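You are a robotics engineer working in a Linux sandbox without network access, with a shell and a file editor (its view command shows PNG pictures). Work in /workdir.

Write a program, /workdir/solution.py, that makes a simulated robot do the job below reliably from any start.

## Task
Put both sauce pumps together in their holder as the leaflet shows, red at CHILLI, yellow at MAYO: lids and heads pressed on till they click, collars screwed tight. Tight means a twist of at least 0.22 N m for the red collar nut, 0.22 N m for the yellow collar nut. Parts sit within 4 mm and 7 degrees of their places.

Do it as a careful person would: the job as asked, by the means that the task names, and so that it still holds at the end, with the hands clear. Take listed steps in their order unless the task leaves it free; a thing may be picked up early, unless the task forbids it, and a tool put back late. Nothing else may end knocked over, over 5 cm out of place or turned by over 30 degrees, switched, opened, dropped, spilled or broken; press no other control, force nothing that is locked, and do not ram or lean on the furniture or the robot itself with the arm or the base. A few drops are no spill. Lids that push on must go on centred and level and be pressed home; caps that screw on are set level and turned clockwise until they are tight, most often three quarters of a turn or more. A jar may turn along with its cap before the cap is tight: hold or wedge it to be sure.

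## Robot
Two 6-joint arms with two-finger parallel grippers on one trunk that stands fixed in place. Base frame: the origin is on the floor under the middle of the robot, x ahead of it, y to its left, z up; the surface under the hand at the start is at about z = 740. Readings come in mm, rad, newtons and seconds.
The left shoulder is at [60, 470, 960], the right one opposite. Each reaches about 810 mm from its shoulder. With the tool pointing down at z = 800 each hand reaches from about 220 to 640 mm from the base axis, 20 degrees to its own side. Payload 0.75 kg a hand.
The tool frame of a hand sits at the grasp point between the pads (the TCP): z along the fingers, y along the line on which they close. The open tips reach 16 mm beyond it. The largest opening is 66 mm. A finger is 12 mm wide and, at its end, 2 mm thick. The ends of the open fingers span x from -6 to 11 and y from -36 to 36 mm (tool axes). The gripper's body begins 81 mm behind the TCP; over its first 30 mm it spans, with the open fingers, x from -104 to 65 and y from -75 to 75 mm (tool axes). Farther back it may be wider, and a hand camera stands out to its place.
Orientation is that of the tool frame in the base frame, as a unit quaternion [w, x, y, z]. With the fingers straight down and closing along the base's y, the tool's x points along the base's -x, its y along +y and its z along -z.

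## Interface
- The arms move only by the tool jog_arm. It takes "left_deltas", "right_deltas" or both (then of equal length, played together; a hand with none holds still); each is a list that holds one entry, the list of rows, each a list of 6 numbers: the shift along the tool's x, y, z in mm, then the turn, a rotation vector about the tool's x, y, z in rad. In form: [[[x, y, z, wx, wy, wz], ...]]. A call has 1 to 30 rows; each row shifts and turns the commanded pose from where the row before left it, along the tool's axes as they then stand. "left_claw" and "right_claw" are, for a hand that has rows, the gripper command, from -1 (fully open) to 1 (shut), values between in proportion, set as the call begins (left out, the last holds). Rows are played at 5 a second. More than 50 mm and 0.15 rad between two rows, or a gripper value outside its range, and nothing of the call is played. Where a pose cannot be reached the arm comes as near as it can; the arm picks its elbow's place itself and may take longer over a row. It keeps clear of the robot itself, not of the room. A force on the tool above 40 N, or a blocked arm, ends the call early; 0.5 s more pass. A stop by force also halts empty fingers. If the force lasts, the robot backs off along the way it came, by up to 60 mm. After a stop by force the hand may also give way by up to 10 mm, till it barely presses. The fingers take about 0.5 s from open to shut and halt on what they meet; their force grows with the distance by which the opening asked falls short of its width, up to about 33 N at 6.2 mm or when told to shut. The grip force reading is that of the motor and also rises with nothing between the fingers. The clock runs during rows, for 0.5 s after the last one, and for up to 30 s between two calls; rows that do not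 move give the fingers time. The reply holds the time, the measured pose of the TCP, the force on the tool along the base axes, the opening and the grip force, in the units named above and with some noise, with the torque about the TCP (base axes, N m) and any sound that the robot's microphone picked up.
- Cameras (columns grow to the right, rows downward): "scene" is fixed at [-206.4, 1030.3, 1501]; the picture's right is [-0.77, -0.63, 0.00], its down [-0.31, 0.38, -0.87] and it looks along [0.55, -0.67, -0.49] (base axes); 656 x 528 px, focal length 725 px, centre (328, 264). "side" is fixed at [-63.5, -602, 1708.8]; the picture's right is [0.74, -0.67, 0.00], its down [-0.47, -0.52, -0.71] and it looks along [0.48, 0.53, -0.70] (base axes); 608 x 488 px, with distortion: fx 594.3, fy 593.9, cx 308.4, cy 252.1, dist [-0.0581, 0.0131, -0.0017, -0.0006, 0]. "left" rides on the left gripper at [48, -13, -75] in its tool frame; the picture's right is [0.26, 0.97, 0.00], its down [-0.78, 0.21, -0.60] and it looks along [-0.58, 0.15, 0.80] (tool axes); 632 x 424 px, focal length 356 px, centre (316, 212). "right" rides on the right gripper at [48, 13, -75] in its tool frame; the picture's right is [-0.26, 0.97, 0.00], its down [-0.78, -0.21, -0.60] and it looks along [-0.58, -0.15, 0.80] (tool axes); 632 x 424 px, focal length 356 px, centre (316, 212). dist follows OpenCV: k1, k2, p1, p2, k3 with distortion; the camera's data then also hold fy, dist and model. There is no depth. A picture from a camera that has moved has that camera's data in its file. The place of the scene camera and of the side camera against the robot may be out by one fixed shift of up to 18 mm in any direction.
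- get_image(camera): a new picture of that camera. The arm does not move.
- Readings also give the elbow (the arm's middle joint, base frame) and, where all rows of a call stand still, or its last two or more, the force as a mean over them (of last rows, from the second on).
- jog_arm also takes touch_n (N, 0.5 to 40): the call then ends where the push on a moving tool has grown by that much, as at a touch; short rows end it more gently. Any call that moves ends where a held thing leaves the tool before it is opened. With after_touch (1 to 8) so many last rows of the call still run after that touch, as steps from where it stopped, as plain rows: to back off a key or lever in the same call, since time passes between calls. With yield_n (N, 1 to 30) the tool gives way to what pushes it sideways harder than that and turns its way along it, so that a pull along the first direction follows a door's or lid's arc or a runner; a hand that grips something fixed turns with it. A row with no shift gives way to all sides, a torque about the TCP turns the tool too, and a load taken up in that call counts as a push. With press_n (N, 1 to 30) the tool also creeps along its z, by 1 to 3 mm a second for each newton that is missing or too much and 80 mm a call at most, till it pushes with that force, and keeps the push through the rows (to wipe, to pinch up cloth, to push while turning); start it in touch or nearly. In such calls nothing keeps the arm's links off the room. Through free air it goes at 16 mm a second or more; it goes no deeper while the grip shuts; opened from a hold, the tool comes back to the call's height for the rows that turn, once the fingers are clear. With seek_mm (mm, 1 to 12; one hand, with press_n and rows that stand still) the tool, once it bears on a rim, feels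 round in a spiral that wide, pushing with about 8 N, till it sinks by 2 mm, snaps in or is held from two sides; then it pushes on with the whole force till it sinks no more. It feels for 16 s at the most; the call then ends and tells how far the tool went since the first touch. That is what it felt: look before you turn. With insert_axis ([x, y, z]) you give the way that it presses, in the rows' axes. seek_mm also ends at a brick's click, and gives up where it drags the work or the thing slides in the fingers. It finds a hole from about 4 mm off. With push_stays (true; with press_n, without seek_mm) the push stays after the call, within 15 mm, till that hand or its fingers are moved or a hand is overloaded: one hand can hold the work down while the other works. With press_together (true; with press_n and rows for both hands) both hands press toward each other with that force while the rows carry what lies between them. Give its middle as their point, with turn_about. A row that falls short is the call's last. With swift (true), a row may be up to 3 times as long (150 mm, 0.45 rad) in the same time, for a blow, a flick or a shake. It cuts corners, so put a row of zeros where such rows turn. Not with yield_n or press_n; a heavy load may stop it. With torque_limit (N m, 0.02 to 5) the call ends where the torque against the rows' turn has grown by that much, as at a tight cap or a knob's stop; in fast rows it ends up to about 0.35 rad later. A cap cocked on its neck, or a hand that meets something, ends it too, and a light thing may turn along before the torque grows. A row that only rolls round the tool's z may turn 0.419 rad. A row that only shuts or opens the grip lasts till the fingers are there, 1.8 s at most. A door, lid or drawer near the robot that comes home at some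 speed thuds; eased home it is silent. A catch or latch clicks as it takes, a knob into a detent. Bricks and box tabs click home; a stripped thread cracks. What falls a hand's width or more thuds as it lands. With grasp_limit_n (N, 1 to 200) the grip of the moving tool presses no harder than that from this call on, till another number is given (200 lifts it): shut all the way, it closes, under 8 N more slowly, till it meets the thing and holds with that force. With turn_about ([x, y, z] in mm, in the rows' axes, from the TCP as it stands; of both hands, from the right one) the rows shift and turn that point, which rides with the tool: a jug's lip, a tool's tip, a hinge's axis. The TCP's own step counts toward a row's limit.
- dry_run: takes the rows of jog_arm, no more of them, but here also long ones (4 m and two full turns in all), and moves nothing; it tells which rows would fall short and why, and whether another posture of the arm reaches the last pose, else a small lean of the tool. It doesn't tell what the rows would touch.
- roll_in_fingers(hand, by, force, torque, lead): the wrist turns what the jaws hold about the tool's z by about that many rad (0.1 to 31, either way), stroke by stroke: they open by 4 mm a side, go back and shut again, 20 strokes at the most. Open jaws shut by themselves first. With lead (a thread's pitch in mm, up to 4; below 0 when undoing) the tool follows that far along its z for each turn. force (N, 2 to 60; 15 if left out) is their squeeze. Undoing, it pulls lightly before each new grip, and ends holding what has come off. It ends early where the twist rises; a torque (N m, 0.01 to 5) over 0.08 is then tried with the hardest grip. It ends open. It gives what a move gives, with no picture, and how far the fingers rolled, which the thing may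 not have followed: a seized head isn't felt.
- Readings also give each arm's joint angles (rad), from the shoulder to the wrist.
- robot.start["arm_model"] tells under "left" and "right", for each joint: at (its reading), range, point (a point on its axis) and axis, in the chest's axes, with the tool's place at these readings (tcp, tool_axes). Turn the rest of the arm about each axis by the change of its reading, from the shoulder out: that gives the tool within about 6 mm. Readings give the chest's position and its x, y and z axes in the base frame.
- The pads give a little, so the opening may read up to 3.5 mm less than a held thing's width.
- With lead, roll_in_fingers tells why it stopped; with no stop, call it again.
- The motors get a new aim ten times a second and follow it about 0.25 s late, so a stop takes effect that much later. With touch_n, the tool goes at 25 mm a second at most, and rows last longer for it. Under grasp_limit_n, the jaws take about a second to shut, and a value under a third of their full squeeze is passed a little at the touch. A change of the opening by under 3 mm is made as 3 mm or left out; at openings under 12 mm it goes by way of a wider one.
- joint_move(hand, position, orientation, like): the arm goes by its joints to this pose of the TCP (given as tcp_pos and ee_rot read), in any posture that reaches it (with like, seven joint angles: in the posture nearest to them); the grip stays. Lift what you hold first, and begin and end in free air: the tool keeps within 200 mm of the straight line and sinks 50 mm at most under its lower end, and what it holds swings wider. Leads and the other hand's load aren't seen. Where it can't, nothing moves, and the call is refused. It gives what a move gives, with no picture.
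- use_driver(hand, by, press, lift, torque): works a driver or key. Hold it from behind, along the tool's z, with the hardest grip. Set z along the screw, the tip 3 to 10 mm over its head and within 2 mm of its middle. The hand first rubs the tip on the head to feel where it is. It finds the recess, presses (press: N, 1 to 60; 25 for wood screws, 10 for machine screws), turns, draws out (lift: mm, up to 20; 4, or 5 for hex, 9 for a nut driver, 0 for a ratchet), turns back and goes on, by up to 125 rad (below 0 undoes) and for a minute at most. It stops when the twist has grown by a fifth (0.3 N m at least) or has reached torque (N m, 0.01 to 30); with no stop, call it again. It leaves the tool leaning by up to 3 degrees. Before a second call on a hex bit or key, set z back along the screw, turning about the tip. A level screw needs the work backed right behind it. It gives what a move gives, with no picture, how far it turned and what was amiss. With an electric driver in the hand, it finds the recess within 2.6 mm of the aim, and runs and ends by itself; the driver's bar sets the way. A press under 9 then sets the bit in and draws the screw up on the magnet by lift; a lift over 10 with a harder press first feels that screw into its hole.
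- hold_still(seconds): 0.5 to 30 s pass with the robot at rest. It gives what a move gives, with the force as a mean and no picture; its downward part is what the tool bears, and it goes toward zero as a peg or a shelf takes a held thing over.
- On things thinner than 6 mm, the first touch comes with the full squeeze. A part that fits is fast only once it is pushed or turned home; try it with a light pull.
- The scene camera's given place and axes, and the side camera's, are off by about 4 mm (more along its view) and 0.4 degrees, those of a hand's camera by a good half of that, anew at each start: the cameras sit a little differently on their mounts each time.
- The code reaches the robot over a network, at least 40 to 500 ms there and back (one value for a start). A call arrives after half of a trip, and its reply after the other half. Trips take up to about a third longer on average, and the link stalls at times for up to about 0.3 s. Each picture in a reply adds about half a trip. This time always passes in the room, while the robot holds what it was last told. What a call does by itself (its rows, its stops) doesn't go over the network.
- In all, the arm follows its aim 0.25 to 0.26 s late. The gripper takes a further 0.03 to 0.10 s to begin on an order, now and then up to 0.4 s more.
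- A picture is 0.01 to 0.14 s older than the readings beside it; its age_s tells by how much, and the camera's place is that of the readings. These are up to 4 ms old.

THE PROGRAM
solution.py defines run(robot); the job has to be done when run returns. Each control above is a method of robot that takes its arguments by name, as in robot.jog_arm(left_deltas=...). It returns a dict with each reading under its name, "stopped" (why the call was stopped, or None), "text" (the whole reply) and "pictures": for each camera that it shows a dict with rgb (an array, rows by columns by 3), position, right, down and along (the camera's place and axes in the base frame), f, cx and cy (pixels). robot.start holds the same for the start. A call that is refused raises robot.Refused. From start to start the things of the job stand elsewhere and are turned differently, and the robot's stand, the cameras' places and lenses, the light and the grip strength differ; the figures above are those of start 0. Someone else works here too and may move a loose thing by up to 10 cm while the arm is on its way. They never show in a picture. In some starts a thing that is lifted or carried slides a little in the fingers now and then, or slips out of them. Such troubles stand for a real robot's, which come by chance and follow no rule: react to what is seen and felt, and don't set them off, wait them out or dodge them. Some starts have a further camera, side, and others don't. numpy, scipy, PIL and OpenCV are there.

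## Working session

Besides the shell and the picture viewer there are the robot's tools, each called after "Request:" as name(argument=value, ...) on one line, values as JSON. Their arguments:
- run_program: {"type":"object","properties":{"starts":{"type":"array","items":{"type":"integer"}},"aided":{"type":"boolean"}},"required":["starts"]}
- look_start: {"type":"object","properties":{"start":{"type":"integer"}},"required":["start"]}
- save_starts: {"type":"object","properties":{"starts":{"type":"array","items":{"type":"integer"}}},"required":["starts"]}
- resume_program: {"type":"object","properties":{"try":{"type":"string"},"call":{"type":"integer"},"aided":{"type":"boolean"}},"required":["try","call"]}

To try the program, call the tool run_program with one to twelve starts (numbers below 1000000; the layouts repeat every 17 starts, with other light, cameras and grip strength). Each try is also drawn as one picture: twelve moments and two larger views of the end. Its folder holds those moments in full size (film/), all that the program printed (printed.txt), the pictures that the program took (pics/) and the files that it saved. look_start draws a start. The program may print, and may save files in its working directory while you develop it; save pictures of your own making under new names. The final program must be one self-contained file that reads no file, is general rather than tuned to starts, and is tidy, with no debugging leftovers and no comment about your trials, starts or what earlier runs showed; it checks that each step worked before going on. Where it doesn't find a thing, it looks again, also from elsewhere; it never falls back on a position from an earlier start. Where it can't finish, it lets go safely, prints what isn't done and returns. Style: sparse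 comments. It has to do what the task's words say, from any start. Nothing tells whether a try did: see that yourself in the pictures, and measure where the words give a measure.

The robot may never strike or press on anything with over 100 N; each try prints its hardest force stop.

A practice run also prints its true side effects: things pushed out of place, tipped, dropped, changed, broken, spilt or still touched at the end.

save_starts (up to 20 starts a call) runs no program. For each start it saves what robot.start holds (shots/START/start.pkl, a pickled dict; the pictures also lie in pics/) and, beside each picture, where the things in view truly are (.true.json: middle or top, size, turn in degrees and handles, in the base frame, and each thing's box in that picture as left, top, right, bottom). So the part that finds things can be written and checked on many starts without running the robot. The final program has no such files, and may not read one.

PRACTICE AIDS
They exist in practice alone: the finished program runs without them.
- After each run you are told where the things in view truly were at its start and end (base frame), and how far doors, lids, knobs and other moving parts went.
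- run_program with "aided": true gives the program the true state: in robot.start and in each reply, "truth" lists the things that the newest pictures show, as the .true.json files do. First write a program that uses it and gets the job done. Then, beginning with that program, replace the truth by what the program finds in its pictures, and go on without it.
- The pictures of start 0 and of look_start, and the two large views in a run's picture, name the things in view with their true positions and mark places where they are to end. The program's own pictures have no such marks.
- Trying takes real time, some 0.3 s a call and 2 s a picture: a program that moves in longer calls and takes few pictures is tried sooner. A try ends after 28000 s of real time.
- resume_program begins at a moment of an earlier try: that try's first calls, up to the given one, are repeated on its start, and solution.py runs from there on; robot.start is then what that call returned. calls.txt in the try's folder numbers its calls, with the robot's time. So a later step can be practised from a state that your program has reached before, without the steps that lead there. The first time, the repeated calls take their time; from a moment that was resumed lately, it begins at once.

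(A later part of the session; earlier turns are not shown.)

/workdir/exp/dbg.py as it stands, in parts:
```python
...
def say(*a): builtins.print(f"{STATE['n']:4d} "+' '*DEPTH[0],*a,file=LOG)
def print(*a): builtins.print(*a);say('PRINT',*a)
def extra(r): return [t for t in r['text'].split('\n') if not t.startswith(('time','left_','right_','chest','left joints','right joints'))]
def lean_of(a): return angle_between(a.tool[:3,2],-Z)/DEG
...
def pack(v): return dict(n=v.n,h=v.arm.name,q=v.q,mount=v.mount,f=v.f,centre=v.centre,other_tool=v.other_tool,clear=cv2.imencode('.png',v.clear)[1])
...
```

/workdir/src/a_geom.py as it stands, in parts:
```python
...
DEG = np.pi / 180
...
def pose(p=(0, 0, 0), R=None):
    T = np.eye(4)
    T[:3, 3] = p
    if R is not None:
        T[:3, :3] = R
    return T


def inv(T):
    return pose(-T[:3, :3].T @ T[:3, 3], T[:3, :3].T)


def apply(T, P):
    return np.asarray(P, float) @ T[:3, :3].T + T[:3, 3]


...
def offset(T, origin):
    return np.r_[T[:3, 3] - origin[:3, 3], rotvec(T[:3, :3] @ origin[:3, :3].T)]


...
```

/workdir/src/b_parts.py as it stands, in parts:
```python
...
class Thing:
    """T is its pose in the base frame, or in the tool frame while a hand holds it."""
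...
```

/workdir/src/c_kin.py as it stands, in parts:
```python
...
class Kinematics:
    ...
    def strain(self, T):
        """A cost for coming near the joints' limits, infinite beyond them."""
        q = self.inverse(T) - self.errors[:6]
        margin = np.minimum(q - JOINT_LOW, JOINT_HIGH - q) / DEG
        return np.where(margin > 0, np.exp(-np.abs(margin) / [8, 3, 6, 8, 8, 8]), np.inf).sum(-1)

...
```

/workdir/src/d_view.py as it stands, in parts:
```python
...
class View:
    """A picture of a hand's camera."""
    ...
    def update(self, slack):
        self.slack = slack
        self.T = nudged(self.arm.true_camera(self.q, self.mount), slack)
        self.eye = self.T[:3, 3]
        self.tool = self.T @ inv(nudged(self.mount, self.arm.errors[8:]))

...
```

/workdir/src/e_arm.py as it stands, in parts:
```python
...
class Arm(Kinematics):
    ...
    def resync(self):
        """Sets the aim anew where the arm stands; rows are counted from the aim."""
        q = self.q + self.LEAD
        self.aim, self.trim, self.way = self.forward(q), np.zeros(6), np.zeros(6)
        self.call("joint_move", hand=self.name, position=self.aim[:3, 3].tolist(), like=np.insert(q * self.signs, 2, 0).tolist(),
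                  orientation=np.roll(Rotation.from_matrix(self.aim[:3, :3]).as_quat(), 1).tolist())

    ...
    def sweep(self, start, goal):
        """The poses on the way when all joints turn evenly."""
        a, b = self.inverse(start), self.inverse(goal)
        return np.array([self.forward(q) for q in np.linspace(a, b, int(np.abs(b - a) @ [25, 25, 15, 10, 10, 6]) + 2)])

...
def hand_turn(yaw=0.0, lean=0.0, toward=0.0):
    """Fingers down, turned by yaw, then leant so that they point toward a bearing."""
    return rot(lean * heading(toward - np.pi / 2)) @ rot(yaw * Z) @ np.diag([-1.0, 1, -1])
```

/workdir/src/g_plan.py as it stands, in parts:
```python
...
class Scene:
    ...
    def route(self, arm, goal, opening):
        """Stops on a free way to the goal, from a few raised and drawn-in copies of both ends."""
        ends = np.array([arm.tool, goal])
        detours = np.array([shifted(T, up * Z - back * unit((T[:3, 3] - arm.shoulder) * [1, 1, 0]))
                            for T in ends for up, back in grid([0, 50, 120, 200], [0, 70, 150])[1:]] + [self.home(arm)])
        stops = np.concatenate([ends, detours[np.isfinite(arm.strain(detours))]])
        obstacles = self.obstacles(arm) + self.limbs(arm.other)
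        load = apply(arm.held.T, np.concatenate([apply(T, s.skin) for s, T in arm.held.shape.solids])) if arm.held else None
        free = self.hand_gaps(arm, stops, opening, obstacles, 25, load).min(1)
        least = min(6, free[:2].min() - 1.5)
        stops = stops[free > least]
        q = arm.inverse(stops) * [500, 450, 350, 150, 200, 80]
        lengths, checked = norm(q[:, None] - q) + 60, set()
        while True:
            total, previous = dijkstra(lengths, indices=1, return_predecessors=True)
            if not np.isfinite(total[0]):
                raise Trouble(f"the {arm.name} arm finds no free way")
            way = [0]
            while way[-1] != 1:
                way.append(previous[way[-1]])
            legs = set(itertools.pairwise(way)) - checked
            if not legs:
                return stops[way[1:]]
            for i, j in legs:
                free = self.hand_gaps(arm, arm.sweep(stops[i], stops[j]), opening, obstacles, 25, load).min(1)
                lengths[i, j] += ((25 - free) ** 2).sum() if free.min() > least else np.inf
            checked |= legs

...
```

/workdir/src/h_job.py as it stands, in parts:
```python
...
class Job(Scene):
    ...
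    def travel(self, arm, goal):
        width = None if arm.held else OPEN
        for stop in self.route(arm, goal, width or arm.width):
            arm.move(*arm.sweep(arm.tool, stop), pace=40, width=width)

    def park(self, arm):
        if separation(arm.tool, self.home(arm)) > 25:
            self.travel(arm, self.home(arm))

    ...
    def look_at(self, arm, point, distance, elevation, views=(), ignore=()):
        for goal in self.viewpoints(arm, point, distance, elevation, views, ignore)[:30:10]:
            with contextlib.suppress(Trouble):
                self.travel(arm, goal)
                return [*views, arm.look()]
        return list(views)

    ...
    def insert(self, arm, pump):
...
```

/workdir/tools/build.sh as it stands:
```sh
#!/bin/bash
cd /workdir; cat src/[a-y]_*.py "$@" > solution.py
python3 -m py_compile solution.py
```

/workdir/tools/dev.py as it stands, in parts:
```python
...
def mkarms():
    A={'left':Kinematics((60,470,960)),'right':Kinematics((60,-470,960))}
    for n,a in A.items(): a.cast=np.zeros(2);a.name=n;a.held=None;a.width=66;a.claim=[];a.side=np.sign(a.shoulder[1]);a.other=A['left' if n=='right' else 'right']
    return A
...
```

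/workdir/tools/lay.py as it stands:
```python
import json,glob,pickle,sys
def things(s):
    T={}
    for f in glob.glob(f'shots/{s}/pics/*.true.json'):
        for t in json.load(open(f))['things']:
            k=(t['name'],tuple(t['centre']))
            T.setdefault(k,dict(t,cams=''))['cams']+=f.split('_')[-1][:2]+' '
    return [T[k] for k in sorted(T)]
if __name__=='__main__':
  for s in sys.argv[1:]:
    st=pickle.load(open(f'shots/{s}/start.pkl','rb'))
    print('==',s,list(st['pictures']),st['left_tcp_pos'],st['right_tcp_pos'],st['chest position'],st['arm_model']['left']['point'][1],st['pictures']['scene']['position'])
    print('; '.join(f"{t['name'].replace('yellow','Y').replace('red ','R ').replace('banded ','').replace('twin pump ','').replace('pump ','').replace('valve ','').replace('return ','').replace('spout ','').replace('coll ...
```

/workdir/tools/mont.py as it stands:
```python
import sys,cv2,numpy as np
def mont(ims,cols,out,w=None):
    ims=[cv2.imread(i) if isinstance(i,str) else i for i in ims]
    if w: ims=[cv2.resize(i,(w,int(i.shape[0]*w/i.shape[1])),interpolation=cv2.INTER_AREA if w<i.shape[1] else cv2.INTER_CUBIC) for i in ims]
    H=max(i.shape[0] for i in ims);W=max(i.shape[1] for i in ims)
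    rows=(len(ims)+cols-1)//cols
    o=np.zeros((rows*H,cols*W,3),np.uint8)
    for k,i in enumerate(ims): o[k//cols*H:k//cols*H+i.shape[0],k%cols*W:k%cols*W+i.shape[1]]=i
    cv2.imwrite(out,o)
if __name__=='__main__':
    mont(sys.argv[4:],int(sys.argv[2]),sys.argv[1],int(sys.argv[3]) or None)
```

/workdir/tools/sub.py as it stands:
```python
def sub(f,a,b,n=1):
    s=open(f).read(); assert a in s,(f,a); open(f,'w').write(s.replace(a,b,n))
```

```bash
cd /workdir && head -70 runs/027_start11/log.txt | cut -c1-260; ls runs/027_start11/dbg | head -20 | tr '\n' ' '; cat > tools/dbgm.py <<'E'
import sys,glob,cv2,numpy as np
# dbgm.py cols pattern... : montage of debug strips
cols=int(sys.argv[1]);f=[x for p in sys.argv[2:] for x in sorted(glob.glob(p))][:24]
ims=[]
for x in f:
    i=cv2.imread(x)
    for k in range(0,i.shape[1],300):
        c=i[:,k:k+300].copy()
        if k==0: cv2.putText(c,x.split('start')[1].replace('/dbg/',' ')[:-4],(3,294),0,.45,(0,255,255),1)
        ims.append(c)
ims+=[0*ims[0]]*(-len(ims)%cols)
cv2.imwrite('/workdir/view/a.png',np.vstack([np.hstack(ims[k:k+cols]) for k in range(0,len(ims),cols)]))
E
python3 tools/dbgm.py 4 $(ls runs/027_start11/dbg/*.jpg | head -3)
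```

```text
   2  survey  [t=2]
  70  best  (0) tray [559.7 315.4 764. ] [-48. -48. -48.]
  70  best  (0) tray [ 560.  -374.6  763.8] [-58. -56. -56.]
  70  best  (0) leaflet [716.2 -30.1 871.2] [-23. -23. -21.]
  70  best  (0) holder [448.1  30.6 767.7] [-53.  -5.]
  70  best  (0) red jar [656.4 370.6 803.4] [-40.  -5.]
  70  best  (0) yellow jar [ 654.1 -319.7  803.5] [-34.  -5.]
  70  best  (0) red lid [ 662.  -424.5  762.1] [-22. -20. -19.]
  70  best  (0) yellow lid [655.2 258.  762.2] [-31.  -5.]
  70  best  (0) red nut [460.8 383.7 759.7] [-49.  -5.]
  70  best  (0) yellow nut [ 490.8 -314.1  759.7] [-37.  -5.]
  70  best  (0) red head [333.5 282.4 753.4] [-38. -37. -29.]
  70  best  (0) yellow head [ 435.9 -408.2  761.5] [-35. -35. -24.]
  70  best  (0) red plunger [ 572.3 -405.5  786.1] [-49.  -5.]
  70  best  (0) yellow plunger [521.2 327.3 786.1] [-48.  -5.]
  70  best  (0) barrel [561.  385.  812.4] [-46. -44.  -5.]
  70  best  (0) barrel [ 558.5 -304.8  812.6] [-44.  -5.]
  70  best  (0) spring [512.9 218.2 772. ] [-45.  -5.]
  70  best  (0) spring [ 528.  -470.2  772. ] [-30.  -5.]
  70  best  (0) ball [376. 221. 747.] [-37. -32.  -5.]
  70  best  (0) ball [ 381.5 -396.7  747. ] [-32.  -5.]
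  71  install red jar [t=123]
  71   take left red jar 
  75     match red jar 0.72 d[-0.7  0.5  0.2  0.1  0.3 -2.5] truth d[ 3.8  1.  -0.4] y-90 t0
  75    confirm red jar (0) True
  78     settle  (2) [-0.1  0.6  0.8 -0.5 -0.2  0.1]
  83     settle  (4) [-0.6 -0.6  0.3 -0.5  0.1  0.1]
  84    close_on left (9) w 2.6 lean 1 miss [-1.4 -0.8  0.3]
  85   insert left 
  92     !! right jog_arm stopped in row 11 (right hand): the force on the tool passed its limit at 40 N (the readings are from after the stop); the commanded pose is now the measured one ['stops so far: 1, the hardest at 40 N', 'stopped in row 11 (right hand)
  93     !! right joint_move None ['stops so far: 1, the hardest at 40 N'] [342.6 -79.  773.1] 65.9
  94     !! right jog_arm None ['stops so far: 1, the hardest at 40 N'] [ 525.  -119.2  873.5] 65.9
  95     !! right jog_arm None ['stops so far: 1, the hardest at 40 N'] [ 525.1 -118.8  873.9] 65.9
  96     match red jar 0.60 d[-0.9  0.   0.3 -0.1 -0.1  2.1] truth d[ 4.6 -0.  -1.2] y-97 t0
  96     fit jar 0.65/435 d[-0.8 -0.   0.1 -0.2 -0.1  2.1] | holder 0.46/415 d[ 0.2  1.4  0.6  0.3  0.3 -0.4] slack [ 0. -0. -0.] [0.7 0.6 0.5] [1.  0.3 0.1]
  96         jar T1 truth d[ 4.6 -0.  -1.3] y-97 t0 | holder T1 truth d[22.2  5.8 -0.7] y-106 t0
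  96    inspect left (10) lean 1
  96    feed left holder 0 0.8 
  97     !! left jog_arm None ['stops so far: 1, the hardest at 40 N'] [438.6  72.5 902.6] 2.6
  98      !! left jog_arm None ['stops so far: 1, the hardest at 40 N'] [437.8  73.5 899.9] 2.6
  99      !! left jog_arm None ['stops so far: 1, the hardest at 40 N'] [437.4  74.1 899.9] 2.6
 100      !! left jog_arm None ['stops so far: 1, the hardest at 40 N'] [436.   75.4 900.1] 2.6
 101      !! left jog_arm None ['stops so far: 1, the hardest at 40 N'] [435.7  75.7 900.2] 2.6
 102      !! left jog_arm None ['stops so far: 1, the hardest at 40 N'] [434.6  75.7 900.5] 2.6
 103      !! left jog_arm None ['stops so far: 1, the hardest at 40 N'] [435.7  75.3 901.3] 2.6
 104      !! left jog_arm None ['stops so far: 1, the hardest at 40 N'] [436.   74.9 904.1] 2.6
 104     settle  (7) [ 0.1  0.3 -0.8  0.6 -0.1  0.1]
 105      !! left jog_arm None ['stops so far: 1, the hardest at 40 N'] [435.6  73.7 899.7] 2.6
 105     descend  (1) [-0.5  1.  -7.3] F[-0.8  2.8  5.4] truth d[ 4.5 -0.2 -0.7] y-95 t1
 106     !! left jog_arm None ['stops so far: 1, the hardest at 40 N'] [436.   73.5 908.3] 2.6
 107     !! left jog_arm None ['stops so far: 1, the hardest at 40 N'] [434.2  74.5 900.7] 2.6
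 108      !! left jog_arm None ['stops so far: 1, the hardest at 40 N'] [435.5  73.5 900.7] 2.6
 109      !! left jog_arm None ['stops so far: 1, the hardest at 40 N'] [435.2  74.  900.3] 2.6
 110      !! left jog_arm None ['stops so far: 1, the hardest at 40 N'] [434.9  74.4 900.5] 2.6
 111      !! left jog_arm None ['stops so far: 1, the hardest at 40 N'] [435.8  74.4 903.3] 2.6
 111     settle  (4) [-0.7 -0.2 -0.4 -0.   0.4  0.1]
 112      !! left jog_arm None ['stops so far: 1, the hardest at 40 N'] [437.5  73.4 899.9] 2.6
 112     descend  (1) [-2.6  1.5 -7.4] F[-0.4  1.   3.4] truth d[ 4.6 -0.  -0.9] y-95 t1
 113     !! left jog_arm None ['stops so far: 1, the hardest at 40 N'] [437.5  73.9 910.3] 2.6
 114      !! left jog_arm None ['stops so far: 1, the hardest at 40 N'] [437.6  73.9 910.3] 2.6
 116      !! right jog_arm None ['stops so far: 1, the hardest at 40 N'] [480.2 -66.3 837.4] 65.9
 117      !! right jog_arm None ['stops so far: 1, the hardest at 40 N'] [480.  -66.5 837.2] 65.9
 119      !! right jog_arm stopped in row 7 (right hand): the force on the tool passed its limit at 40 N (the readings are from after the stop); the commanded pose is now the measured one ['stops so far: 2, the hardest at 40 N', 'stopped in row 7 (right hand):
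 120      !! right joint_move None ['stops so far: 2, the hardest at 40 N'] [438.  -52.6 806.1] 65.9
 121      !! right jog_arm stopped in row 7 (right hand): the force on the tool passed its limit at 42 N (the readings are from after the stop); the commanded pose is now the measured one ['stops so far: 3, the hardest at 42 N', 'stopped in row 7 (right hand):
 122      !! right joint_move None ['stops so far: 3, the hardest at 42 N'] [368.8 -46.8 794. ] 65.9
 123      !! right jog_arm None ['stops so far: 3, the hardest at 42 N'] [347.2  10.9 833.2] 65.9
 124      !! right jog_arm None ['stops so far: 3, the hardest at 42 N'] [347.2  11.  833.4] 65.9
 125      match red jar 0.65 d[ 0.2  0.  -0.5 -0.1 -0.1 -1. ] truth d[ 5.4 -0.6 -1.5] y-95 t0
 125      fit jar 0.67/474 d[ 0.3  0.3 -0.6 -0.2 -0.  -1. ] | holder 0.18/395 d[ 4.  -1.4  0.3  0.1  0.  -0.2] slack [-0.  0. -0.] [ 0.8 -0.1  0.2] [1.1 1.  0.3]
0075_confirm_jar.jpg 0075_confirm_jar.pkl 0096_inspect_jar.jpg 0096_inspect_jar.pkl 0125_inspect_jar.jpg 0125_inspect_jar.pkl 0157_inspect_jar.jpg 0157_inspect_jar.pkl 0201_inspect_jar.jpg 0201_inspect_jar.pkl 0242_inspect_jar.jpg 0242_inspect_jar.pkl 0263_inspect_jar.jpg 0263_inspect_jar.pkl 0292_inspect_jar.jpg 0292_inspect_jar.pkl 0329_inspect_jar.jpg 0329_inspect_jar.pkl 0372_inspect_jar.jpg 0372_inspect_jar.pkl 
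```

View /workdir/view/a.png

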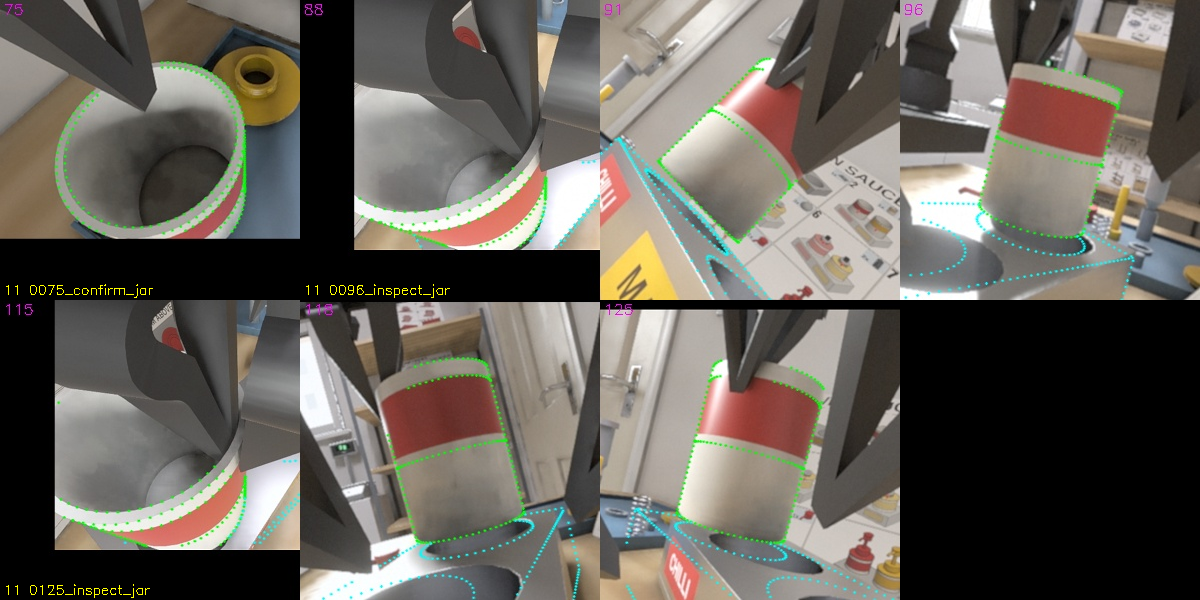

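```bash
cd /workdir && python3 - <<'E'
import sys; sys.path.insert(0,'/workdir/tools')
from sub import sub
sub('src/g_plan.py','lengths[i, j] +=','lengths[j, i] +=')
sub('exp/dbg.py',"'right joints'))","'right joints','stop'))")
E
tools/build.sh exp/dbg.py; (python3 tools/plan.py 102 103 104 105 106 107 108 109 110 > /tmp/a.txt & python3 tools/plan.py 111 112 113 114 115 116 117 118 > /tmp/b.txt; wait); cat > tools/plansum.py <<'E'
import sys,re
for l in sys.stdin:
    parts=l.strip().split('; ');keep=[]
    for p in parts:
        le=[int(x) for m in re.findall(r'[LR](\d+)>(\d+)',p) for x in m];c=[int(x) for x in re.findall(r' c(\d+)',p)]
        if '!!!' in p or max(le)>50 or max(c)>4 or re.search(r' r(\d[4-9]|[4-9]\d)',p): keep.append(p)
    print(l[:9],sum(len(re.findall('>',p)) for p in parts),'; '.join(keep))
E
cat /tmp/a.txt /tmp/b.txt | python3 tools/plansum.py
```

```text
== 0 8s r 21 rball R0>48 g3 c5 r12 o190/15/58
== 1 6s r 19 rball !!! no grip brings the ball to its place
== 2 8s r 20 yball R0>48 g2 c5 r12 o238/15/58
== 3 9s r 20 yball L0>48 g3 c5 r12 o190/15/43
== 4 10s  22 rplun R1>2 g5 c1 r12 L30>64 g4 c4 r22 L0>0 g10 c0 r12 o190/15/58
== 5 8s r 20 
== 6 7s r 20 yjar R16>16 g10 c0 r14 o190/15/86
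== 7 7s r 20 rball R0>12 g2 c5 r12 o304/15/86
== 8 8s r 19 rball R0>24 g2 c5 r12 o238/15/72
== 9 6s r 18 
== 10 8s  19 
== 11 5s  16 
== 12 6s  17 
== 13 8s  19 yball R12>24 g3 c5 r12 o238/15/100
== 14 8s  17 yball !!! no grip brings the ball to its place
== 15 6s  18 rspri L39>48 g1 c7 r12 o190/15/86
== 16 5s  20 
```

Request:
run_program(starts=[11,12], aided=true)

```text
start 11: the program ran to its end; ended at 1224 s after 999 calls; force stops 1, the hardest at 41 N; side effects: sp lid red is still touched; picture: runs/028_start11/film.png
truly, at the start (base frame, mm): twin pump holder middle [456.0, 29.0, 767.0], turned -115.0 degrees; red banded jar middle [661.0, 371.0, 803.0], turned -90.0 degrees; pump barrel middle [566.0, 385.0, 812.0], turned -90.0 degrees; valve ball middle [382.0, 221.0, 747.0], turned 105.0 degrees; return spring middle [519.0, 219.0, 772.0], turned 135.0 degrees; red plunger middle [579.0, -406.0, 786.0], turned -90.0 degrees; yellow banded jar middle [661.0, -319.0, 803.0], turned -90.0 degrees; pump barrel middle [566.0, -305.0, 812.0], turned -90.0 degrees; valve ball middle [389.0, -397.0, 747.0], turned 16.0 degrees; return spring middle [535.0, -469.0, 772.0], turned -89.0 degrees; yellow plunger middle [527.0, 327.0, 786.0], turned 42.0 degrees; red jar lid middle [670.0, -425.0, 762.0], turned -88.0 degrees; red collar nut middle [466.0, 383.0, 759.0], turned -90.0 degrees; red spout head middle [340.0, 282.0, 753.0], turned -94.0 degrees; yellow jar lid middle [661.0, 259.0, 762.0], turned -90.0 degrees; yellow collar nut middle [497.0, -314.0, 759.0], turned 163.0 degrees
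truly, at the end (base frame, mm): twin pump holder middle [394.0, 87.0, 767.0], turned -119.0 degrees; red banded jar middle [421.0, 139.0, 803.0], turned -109.0 degrees; pump barrel middle [568.0, 394.0, 812.0], turned -93.0 degrees; return spring middle [513.0, 229.0, 772.0], turned 133.0 degrees; red plunger middle [579.0, -406.0, 786.0], turned -90.0 degrees; yellow banded jar middle [459.0, -9.0, 795.0], turned -95.0 degrees; pump barrel middle [566.0, -305.0, 812.0], turned -90.0 degrees; valve ball middle [389.0, -397.0, 747.0], turned 16.0 degrees; return spring middle [535.0, -469.0, 772.0], turned -89.0 degrees; yellow plunger middle [526.0, 337.0, 786.0], turned 39.0 degrees; red jar lid middle [330.0, -483.0, 1031.0], turned -129.0 degrees; red collar nut middle [467.0, 394.0, 759.0], turned -92.0 degrees; red spout head middle [340.0, 282.0, 753.0], turned -94.0 degrees; yellow jar lid middle [656.0, 263.0, 762.0], turned -93.0 degrees; yellow collar nut middle [497.0, -314.0, 759.0], turned 163.0 degrees; yellow spout head middle [443.0, -408.0, 761.0], turned -162.0 degrees
the right arm does not get to its goal; trying again
stopped in row 3 (left hand): the force on the tool passed its limit at 41 N (the readings are from after the stop); the commanded pose is now the measured one; trying again
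the yellow jar does not go past the holder; trying again
the yellow jar does not go past the holder; trying again
the yellow jar does not go past the holder; trying again
the yellow jar does not go past the holder; trying again
the right hand missed its grip; trying again
the right hand has no room there; trying again
the right hand has no room there; trying again
the right hand has no room there; trying again
the right hand has no room there; trying again
the right hand has no room there; trying again
the right hand has no room there; trying again
the right hand has no room there; trying again
Not finished: the red lid could not be fitted.

start 12: the program ran to its end; ended at 261 s after 145 calls; force stops 0; side effects: sp jar red is still touched; picture: runs/028_start12/film.png
truly, at the start (base frame, mm): twin pump holder middle [508.0, 21.0, 767.0], turned -85.0 degrees; red banded jar middle [661.0, 421.0, 803.0], turned -90.0 degrees; pump barrel middle [566.0, 435.0, 812.0], turned -90.0 degrees; valve ball middle [430.0, 422.0, 755.0], turned 97.0 degrees; return spring middle [587.0, 382.0, 772.0], turned 75.0 degrees; red plunger middle [540.0, -314.0, 786.0], turned -19.0 degrees; yellow banded jar middle [661.0, -269.0, 803.0], turned -90.0 degrees; pump barrel middle [566.0, -255.0, 812.0], turned -90.0 degrees; valve ball middle [487.0, -260.0, 755.0], turned 44.0 degrees; return spring middle [566.0, -395.0, 772.0], turned -90.0 degrees; yellow plunger middle [522.0, 382.0, 786.0], turned -55.0 degrees; red jar lid middle [661.0, -381.0, 762.0], turned -90.0 degrees; red collar nut middle [466.0, 433.0, 759.0], turned -90.0 degrees; red spout head middle [475.0, 294.0, 761.0], turned 164.0 degrees; yellow jar lid middle [661.0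, 309.0, 762.0], turned -90.0 degrees; yellow collar nut middle [343.0, -285.0, 751.0], turned 124.0 degrees
truly, at the end (base frame, mm): twin pump holder middle [508.0, 21.0, 767.0], turned -85.0 degrees; red banded jar middle [323.0, 517.0, 974.0], turned -11.0 degrees; pump barrel middle [566.0, 435.0, 812.0], turned -90.0 degrees; valve ball middle [430.0, 422.0, 755.0], turned 97.0 degrees; return spring middle [587.0, 382.0, 772.0], turned 75.0 degrees; red plunger middle [540.0, -314.0, 786.0], turned -19.0 degrees; yellow banded jar middle [661.0, -269.0, 803.0], turned -90.0 degrees; pump barrel middle [566.0, -255.0, 812.0], turned -90.0 degrees; valve ball middle [487.0, -260.0, 755.0], turned 44.0 degrees; return spring middle [566.0, -395.0, 772.0], turned -90.0 degrees; yellow plunger middle [522.0, 382.0, 786.0], turned -55.0 degrees; red jar lid middle [661.0, -381.0, 762.0], turned -90.0 degrees; red collar nut middle [466.0, 433.0, 759.0], turned -90.0 degrees; red spout head middle [475.0, 294.0, 761.0], turned 164.0 degrees; yellow jar lid middle [661.0, 309.0, 762.0], turned -90.0 degrees; yellow collar nut middle [343.0, -285.0, 751.0], turned 124.0 degrees
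the left hand has no room there; trying again
the left hand has no room there; trying again
the left hand has no room there; trying again
the left hand has no room there; trying again
the left hand has no room there; trying again
the left hand has no room there; trying again
the left hand has no room there; trying again
the left hand has no room there; trying again
Not finished: the red jar could not be fitted.
```

```bash
cd /workdir && sed -n '22,75p' runs/028_start11/log.txt | cut -c1-220; sed -n '22,42p' runs/028_start12/log.txt | cut -c1-220;  python3 tools/dbgm.py 6 $(ls runs/028_start12/dbg/*inspect*.jpg | head -1) $(ls runs/028_start11/dbg/*inspect*.jpg | head -3)
```

```text
  71  install red jar [t=123]
  71   take left red jar 
  75     match red jar 0.69 d[-1.   0.9  0.2  0.   0.3  0.3] truth d[ 4.2  0.7 -0.6] y-90 t0
  75    confirm red jar (0) True
  78     settle  (2) [ 0.8 -0.5  0.5 -0.4 -0.3 -0.4]
  79     settle  (0) [ 0.1  0.4 -0.6 -0.2  0.1 -0.1]
  80    close_on left (5) w 2.9 lean 0 miss [-0.1  0.8 -0.1]
  81   insert left 
  86     !! right jog_arm None ["right hand out of reach, approached as far as the arm can: row 18 (row 18: the arm would meet the robot's body; short by 6.0 mm and 0.017 rad)"] [308.2 -57.1 831. ] 65.9
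  95     match red jar 0.60 d[ 1.6  0.9 -0.6 -0.9  0.1  0.2] truth d[ 5.4 -0.5 -1.7] y-89 t1
  95     fit jar 0.63/469 d[ 1.7  1.  -0.7 -1.   0.2  0.2] | holder 0.70/419 d[-0.1  1.3  0.9  0.3  0.2 -0.2] slack [ 0. -0. -0.] [0.9 1.  0.1] [0.7 0.3 0.6]
  95         jar T1 truth d[ 5.4 -0.5 -1.9] y-89 t1 | holder T0 truth d[ 6.7 -0.1 -1.2] y-115 t0
  95    inspect left (12) lean 1
  95    feed left holder 0 0.8 
 106     settle  (10) [ 1.6 -2.1  1.6  0.2 -0.3  0.1]
 110     descend  (4) [ 0.1  2.7 -1.8] F[-2.9  1.7  5.4] truth d[ 5.9  0.4 -0.8] y-88 t1
 111    descend  (1) [  1.    3.9 -41.8] F[-4.5  3.4  7.4] truth d[5.8 1.5 0.2] y-87 t2
 116     match red jar 0.64 d[ 1.7  0.7 -0.2 -0.6  0.8  0.6] truth d[ 6.2 -0.5 -1.1] y-87 t1
 116     fit jar 0.72/246 d[ 2.   0.7 -0.6 -0.6  0.9  0.6] | holder 0.72/223 d[-0.4 -0.6 -0.8  0.3 -0.1 -0.1] slack [ 0. -0. -0.] [ 0.9 -0.2  0.6]
 116         jar T1 truth d[ 6.3 -0.7 -1.4] y-87 t1 | holder T1 truth d[ 7.1  0.6 -0.4] y-115 t0
 116    inspect left (4) lean 1
 117    descend  (1) [  3.2   4.3 -39.5] F[-3.2 -0.7 11. ] truth d[7.3 2.  1.5] y-86 t4
 122     match red jar 0.61 d[ 3.3  0.6  0.4 -0.1  1.7 -3.2] truth d[ 6.1 -0.3 -1.2] y-87 t1
 122     fit jar 0.72/244 d[ 3.1  0.8 -0.1 -0.3  1.6 -3.2] | holder 0.70/227 d[ 0.3  0.2 -0.1  0.1 -0.  -0. ] slack [ 0. -0. -0.] [1.2 0.  0.4]
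 122         jar T1 truth d[ 6.  -0.3 -1.8] y-87 t1 | holder T1 truth d[ 6.8  0.5 -0.4] y-115 t0
 122    inspect left (4) lean 2
 128    descend  (6) [-1.6  0.4 -1.3] F[-0.3  1.2 12.9] truth d[ 5.  -0.8 -1.3] y-90 t0
 136     match red jar 0.65 d[-0.8  1.3  0.6  0.6  0.  -4.8] truth d[ 5.9 -0.5 -2. ] y-89 t0
 136    confirm red jar (0) True
 136    fit jar 0.68/306 d[-1.4  0.7  0.3  0.3  0.3 -4.7] | holder 0.75/192 d[ 0.4 -0.6  0.3 -0.6 -0.3  0.1] slack [-0.1 -0.1 -1. ] [0.2 0.3 0.1]
 136        jar T0 truth d[ 6.1 -0.2 -1.6] y-89 t0 | holder T0 truth d[ 6.3 -0.1 -1.3] y-115 t0
 136   check_seat left red jar (6) 1.6
 137  install yellow jar [t=206]
 137   take right yellow jar 
 142     match yellow jar 0.71 d[-0.3  0.1  0.   0.   0.1 -0.6] truth d[ 6.8  1.7 -0.9] y-90 t0
 142    confirm yellow jar (0) True
 145     settle  (2) [-0.7 -0.3  1.1 -0.4  0.4  0.1]
 147     settle  (1) [ 0.6  0.6 -0.5  0.2  0.3  0.1]
 148    close_on right (6) w 3.2 lean 0 miss [1.8 0.2 0.5]
 149   insert right 
 154     !! left jog_arm None ["left hand out of reach, approached as far as the arm can: row 13 (row 13: the arm would meet the robot's body; short by 23.0 mm and 0.105 rad)"] [278.7 199.  861.5] 65.6
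 161     match yellow jar 0.54 d[-1.7  0.7 -0.9  0.4  0.  -5. ] truth d[ 12.1 -11.2   1.1] y-87 t18
 161     fit jar 0.59/192 d[-1.6  0.6 -0.6  0.3  0.  -5. ] | holder 0.75/210 d[-0.  -0.8 -0.3 -0.   0.2 -0.2] slack [0. 0. 0.] [-0.2 -0.6 -0.4] [-0.2 -0.3 -0.4]
 161         jar T2 truth d[ 12.  -11.2   1.4] y-87 t18 | holder T0 truth d[ 6.3  0.7 -1. ] y-116 t0
 161    inspect right (10) lean 2
 161    feed right holder 0 0.8 
 162   PRINT the right arm does not get to its goal; trying again
 162   back_off  
 163    !! left jog_arm None ['left hand out of reach, approached as far as the arm can: row 1 (row 1: the arm would meet the other arm; short by 15.0 mm and 0.035 rad)'] [403.5  34.9 830.7] 65.3
 164   insert right 
 166    !! left jog_arm stopped in row 3 (left hand): the force on the tool passed its limit at 41 N (the readings are from after the stop); the commanded pose is now the measured one [] [347.5 156.1 807.6] 65.3
 167   PRINT stopped in row 3 (left hand): the force on the tool passed its limit at 41 N (the readings are from after the stop); the commanded pose is now the measured one; trying again
 167   back_off  
 169   insert right 
  71  install red jar [t=138]
  71   take left red jar 
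  75     match red jar 0.79 d[-0.2  0.1  0.1 -0.1  0.3  9. ] truth d[-2.7  0.1 -0.8] y-90 t0
  75    confirm red jar (0) True
  76     settle  (0) [-0.3  1.1  1.   0.1  0.1  0.1]
  79     settle  (2) [-0.3  0.1 -0.2 -0.3 -0.3  0.2]
  80    close_on left (5) w 2.3 lean 0 miss [-1.1 -0.5  0. ]
  81   insert left 
  93     match red jar 0.58 d[ 0.5 -1.6  0.4  0.8  0.5 -1.4] truth d[-2.   0.5 -7.3] y-106 t0
  93     fit jar 0.61/427 d[ 0.5 -1.6  0.5  0.8  0.5 -1.4] | holder 0.83/291 d[0.1 0.2 0.7 0.7 0.5 0.1] slack [0. 0. 0.] [1.2 0.2 0.1] [-0.5  1.   0.1]
  93         jar T1 truth d[-2.1  0.5 -7.2] y-106 t0 | holder T1 truth d[-2.1 -0.5 -0.7] y-85 t0
  93    inspect left (10) lean 0
  93    feed left holder 0 0.8 
  96     settle  (2) [-0.2 -0.2  0.3 -0.1  0.2  0.1]
  97     descend  (1) [-0.3  1.  -8.3] F[-0.8  0.8  8.9] truth d[-1.7 -0.3 -6. ] y-107 t2
  99     settle  (0) [-0.3 -0.4 -1.8  0.1 -0.   0.1]
 100     descend  (1) [ 0.1  0.9 -8.2] F[-1.1  1.2 11.4] truth d[-1.2 -0.2 -5.9] y-107 t2
 108      !! right jog_arm None ["right hand out of reach, approached as far as the arm can: row 24 (row 24: the arm would meet the robot's body; short by 7.0 mm and 0.035 rad)"] [292.7 -67.4 806.4] 65.9
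 109      !! right jog_arm None ['the right wrist leant on something, up to 7 N'] [368.   60.  793.3] 65.9
 111      match red jar 0.50 d[-0.1  0.6 -0.5 -0.2 -0.  -0.1] truth d[-1.9  0.2 -8. ] y-108 t1
 111      fit jar 0.55/534 d[-0.1  0.6 -0.2 -0.1 -0.  -0.1] | holder 0.79/271 d[ 0.2 -0.4  0.1  0.1  0.1  0. ] slack [0. 0. 0.] [0.  0.9 0.4] [ 2.1 -0.1  0.7]
```

View /workdir/view/a.png

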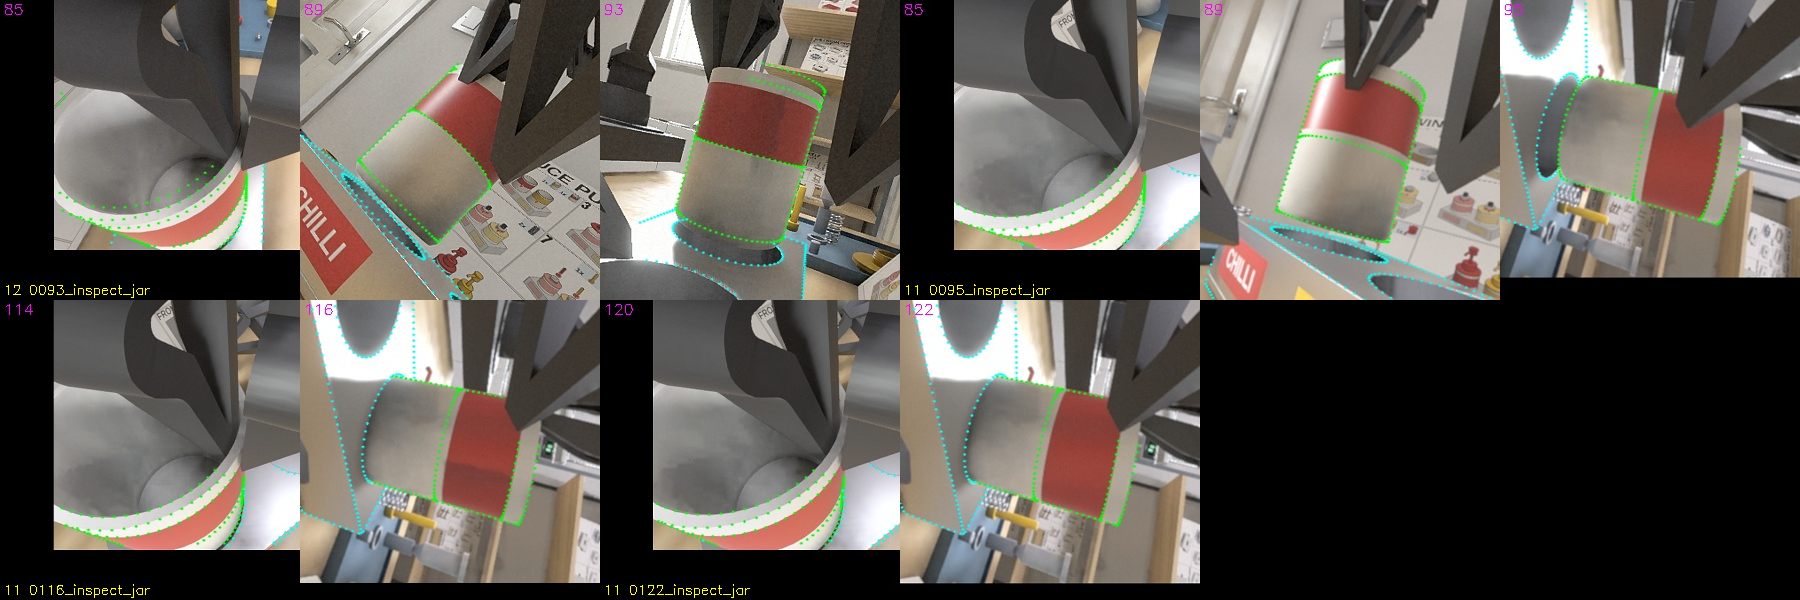

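```bash
cd /workdir && cat >> tools/dev.py <<'E'
def load(path):
    D=pickle.load(open(path,'rb'));A=mkarms();d=path.split('dbg/')[0];V=[]
    for a,e,c in zip(A.values(),D['errors'],D['cast']): a.errors,a.cast=e,c
    K=[]
    for k,c,T,h in D['things']:
        t=Thing(k,c,T);K.append(t)
        if h: t.hand=A[h];A[h].held=t
    for p in D['views']:
        v=View.__new__(View);v.__dict__.update(p);v.arm=A[p['h']];v.arm.q=v.q;v.clear=cv2.imdecode(p['clear'],0);v.update(np.zeros(6))
        v.rgb=cv2.imread(f"{d}pics/{p['n']:03d}_{p['h']}.png")[...,::-1].copy();V.append(v)
    return V,K,[K[i] for i in D['ts']],D
E
ls runs/028_start12/pics | tail -5; ls runs/028_start12/film; sed -n '84,90p' runs/028_start12/calls.txt | cut -c1-150; python3 -c "
import pickle;s=pickle.load(open('shots/2/start.pkl','rb'));print(s.keys());print(s['arm_model']['left'].keys())"
```

```text
134_right.png
160_left.json
160_left.png
162_right.json
162_right.png
00_0s.png
01_21s.png
02_31s.png
03_52s.png
04_69s.png
05_85s.png
06_96s.png
07_146s.png
08_163s.png
09_200s.png
10_222s.png
11_261s.png
84 162.6 s jog_arm
85 162.9 s get_image
86 167.7 s jog_arm
87 169.0 s jog_arm
88 170.0 s jog_arm
89 170.2 s get_image
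90 176.6 s jog_arm
dict_keys(['stopped', 'text', 'time', 'left_tcp_pos', 'left_ee_rot', 'left_force', 'left_torque', 'left_gripper_width', 'left_grip_force', 'left_joint angles', 'left_elbow', 'right_tcp_pos', 'right_ee_rot', 'right_force', 'right_torque', 'right_gripper_width', 'right_grip_force', 'right_joint angles', 'right_elbow', 'chest position', 'chest axes', 'pictures', 'arm_model'])
dict_keys(['at', 'range', 'point', 'axis', 'slides', 'tcp', 'tool_axes'])
```

View /workdir/runs/028_start12/film.png

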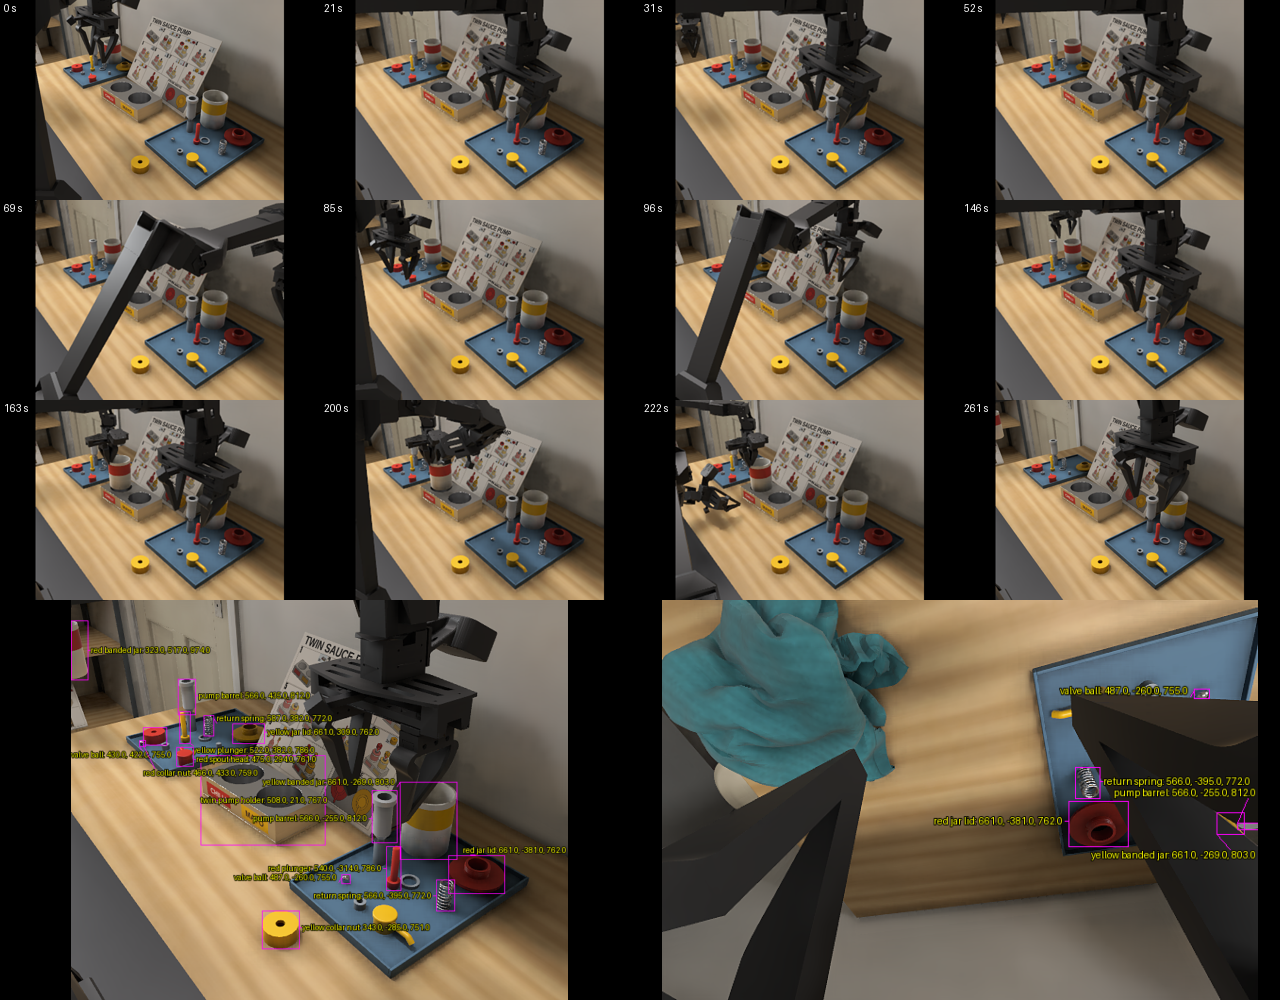

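```bash
cd /workdir && cat > exp/body.py <<'E'
def _run(robot):
    J=Job(robot);L,R=J.arms;STATE['job']=J
    (L.errors,R.errors),T=pickle.load(open('/workdir/runs/cal2.pkl','rb'))
    for a in J.arms: a.resync();J.park(a)
    rng=np.random.default_rng(0);out=[]
    while len(out)<350:
        w=rng.uniform([0,-250,790],[260,450,1100]);Rm=hand_turn(rng.uniform(-3,3),rng.uniform(20,100)*DEG,rng.uniform(-70,70)*DEG);G=pose(w+200*Rm[:,2],Rm)
        if not np.isfinite(L.strain(G)) or G[2,3]<770: continue
        P=np.r_[[L.aim],L.sweep(L.aim,G)[::-1][::3][::-1]]
        r=robot.dry_run(left_deltas=[[offset(inv(a)@b,pose()).tolist() for a,b in zip(P,P[1:])]])
        out.append((P[1:],r['text']))
        if len(out)<4: say(r)
    pickle.dump(out,open('dry.pkl','wb'))
    S=[]
    for T in (pose((430,60,900),hand_turn(-45*DEG)),pose((430,60,900),hand_turn(45*DEG)),pose((520,80,950),hand_turn(20*DEG,55*DEG,20*DEG))):
        J.park(R);J.travel(L,T);V=[]
        for k in range(2):
            V=J.look_at(R,apply(T,-170*Z),380,0,V);S.append((pack(V[-1]),L.q))
    pickle.dump(S,open('S.pkl','wb'))
E
tools/build.sh exp/dbg.py exp/body.py
```

```text
(no output)
```

Request:
run_program(starts=[2], aided=true)

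```text
start 2: the program crashed; ended at 11 s after 10 calls; force stops 0; side effects: none; picture: runs/029_start2/film.png
truly, at the start (base frame, mm): twin pump holder middle [481.0, 97.0, 767.0], turned -30.0 degrees; red banded jar middle [711.0, 421.0, 803.0], turned -90.0 degrees; pump barrel middle [642.0, 514.0, 761.0], turned 45.0 degrees; valve ball middle [418.0, 303.0, 747.0], turned -149.0 degrees; return spring middle [566.0, 286.0, 772.0], turned -13.0 degrees; red plunger middle [585.0, -427.0, 786.0], turned 107.0 degrees; yellow banded jar middle [738.0, -288.0, 803.0], turned -93.0 degrees; pump barrel middle [644.0, -269.0, 812.0], turned -93.0 degrees; valve ball middle [479.0, -312.0, 747.0], turned -23.0 degrees; return spring middle [637.0, -435.0, 772.0], turned -48.0 degrees; yellow plunger middle [586.0, 352.0, 786.0], turned -145.0 degrees; red jar lid middle [732.0, -400.0, 762.0], turned -93.0 degrees; red collar nut middle [539.0, 436.0, 759.0], turned -166.0 degrees; red spout head middle [509.0, 297.0, 761.0], turned 176.0 degrees; yellow jar lid middle [711.0, 309.0, 762.0], turned -90.0 degrees; yellow collar nut middle [409.0, -263.0, 751.0], turned -36.0 degrees
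truly, at the end (base frame, mm): twin pump holder middle [481.0, 97.0, 767.0], turned -30.0 degrees; red banded jar middle [711.0, 421.0, 803.0], turned -90.0 degrees; pump barrel middle [642.0, 514.0, 761.0], turned 45.0 degrees; valve ball middle [418.0, 303.0, 747.0], turned -149.0 degrees; return spring middle [566.0, 286.0, 772.0], turned -13.0 degrees; red plunger middle [585.0, -427.0, 786.0], turned 107.0 degrees; yellow banded jar middle [738.0, -288.0, 803.0], turned -93.0 degrees; pump barrel middle [644.0, -269.0, 812.0], turned -93.0 degrees; valve ball middle [479.0, -312.0, 747.0], turned -23.0 degrees; return spring middle [637.0, -435.0, 772.0], turned -48.0 degrees; yellow plunger middle [586.0, 352.0, 786.0], turned -145.0 degrees; red jar lid middle [732.0, -400.0, 762.0], turned -93.0 degrees; red collar nut middle [539.0, 436.0, 759.0], turned -166.0 degrees; red spout head middle [509.0, 297.0, 761.0], turned 176.0 degrees; yellow jar lid middle [711.0, 309.0, 762.0], turned -90.0 degrees; yellow collar nut middle [409.0, -263.0, 751.0], turned -36.0 degrees
Traceback (most recent call last):
  File "solution.py", line 1734, in run
    try: _run(robot)
         ~~~~^^^^^^^
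  File "solution.py", line 1747, in _run
    r=robot.dry_run(left_deltas=[[offset(inv(a)@b,pose()).tolist() for a,b in zip(P,P[1:])]])
Refused: the rows must be a list of 1 to 30 entries
```

```bash
cd /workdir && sed -i 's/P=np.r_\[\[L.aim\],L.sweep(L.aim,G)\[::-1\]\[::3\]\[::-1\]\]/P=L.sweep(L.aim,G);P=P[np.linspace(0,len(P)-1,20).astype(int)]/' exp/body.py && tools/build.sh exp/dbg.py exp/body.py
```

```text
(no output)
```

Request:
run_program(starts=[2], aided=true)

```text
start 2: the program ran to its end; ended at 260 s after 381 calls; force stops 0; side effects: none; picture: runs/030_start2/film.png
truly, at the start (base frame, mm): twin pump holder middle [481.0, 97.0, 767.0], turned -30.0 degrees; red banded jar middle [711.0, 421.0, 803.0], turned -90.0 degrees; pump barrel middle [642.0, 514.0, 761.0], turned 45.0 degrees; valve ball middle [418.0, 303.0, 747.0], turned -149.0 degrees; return spring middle [566.0, 286.0, 772.0], turned -13.0 degrees; red plunger middle [585.0, -427.0, 786.0], turned 107.0 degrees; yellow banded jar middle [738.0, -288.0, 803.0], turned -93.0 degrees; pump barrel middle [644.0, -269.0, 812.0], turned -93.0 degrees; valve ball middle [479.0, -312.0, 747.0], turned -23.0 degrees; return spring middle [637.0, -435.0, 772.0], turned -48.0 degrees; yellow plunger middle [586.0, 352.0, 786.0], turned -145.0 degrees; red jar lid middle [732.0, -400.0, 762.0], turned -93.0 degrees; red collar nut middle [539.0, 436.0, 759.0], turned -166.0 degrees; red spout head middle [509.0, 297.0, 761.0], turned 176.0 degrees; yellow jar lid middle [711.0, 309.0, 762.0], turned -90.0 degrees; yellow collar nut middle [409.0, -263.0, 751.0], turned -36.0 degrees
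truly, at the end (base frame, mm): twin pump holder middle [481.0, 97.0, 767.0], turned -30.0 degrees; red banded jar middle [711.0, 421.0, 803.0], turned -90.0 degrees; pump barrel middle [642.0, 514.0, 761.0], turned 45.0 degrees; valve ball middle [418.0, 303.0, 747.0], turned -149.0 degrees; return spring middle [566.0, 286.0, 772.0], turned -13.0 degrees; red plunger middle [585.0, -427.0, 786.0], turned 107.0 degrees; yellow banded jar middle [738.0, -288.0, 803.0], turned -93.0 degrees; pump barrel middle [644.0, -269.0, 812.0], turned -93.0 degrees; valve ball middle [479.0, -312.0, 747.0], turned -23.0 degrees; return spring middle [637.0, -435.0, 772.0], turned -48.0 degrees; yellow plunger middle [586.0, 352.0, 786.0], turned -145.0 degrees; red jar lid middle [732.0, -400.0, 762.0], turned -93.0 degrees; red collar nut middle [539.0, 436.0, 759.0], turned -166.0 degrees; red spout head middle [509.0, 297.0, 761.0], turned 176.0 degrees; yellow jar lid middle [711.0, 309.0, 762.0], turned -90.0 degrees; yellow collar nut middle [409.0, -263.0, 751.0], turned -36.0 degrees
```

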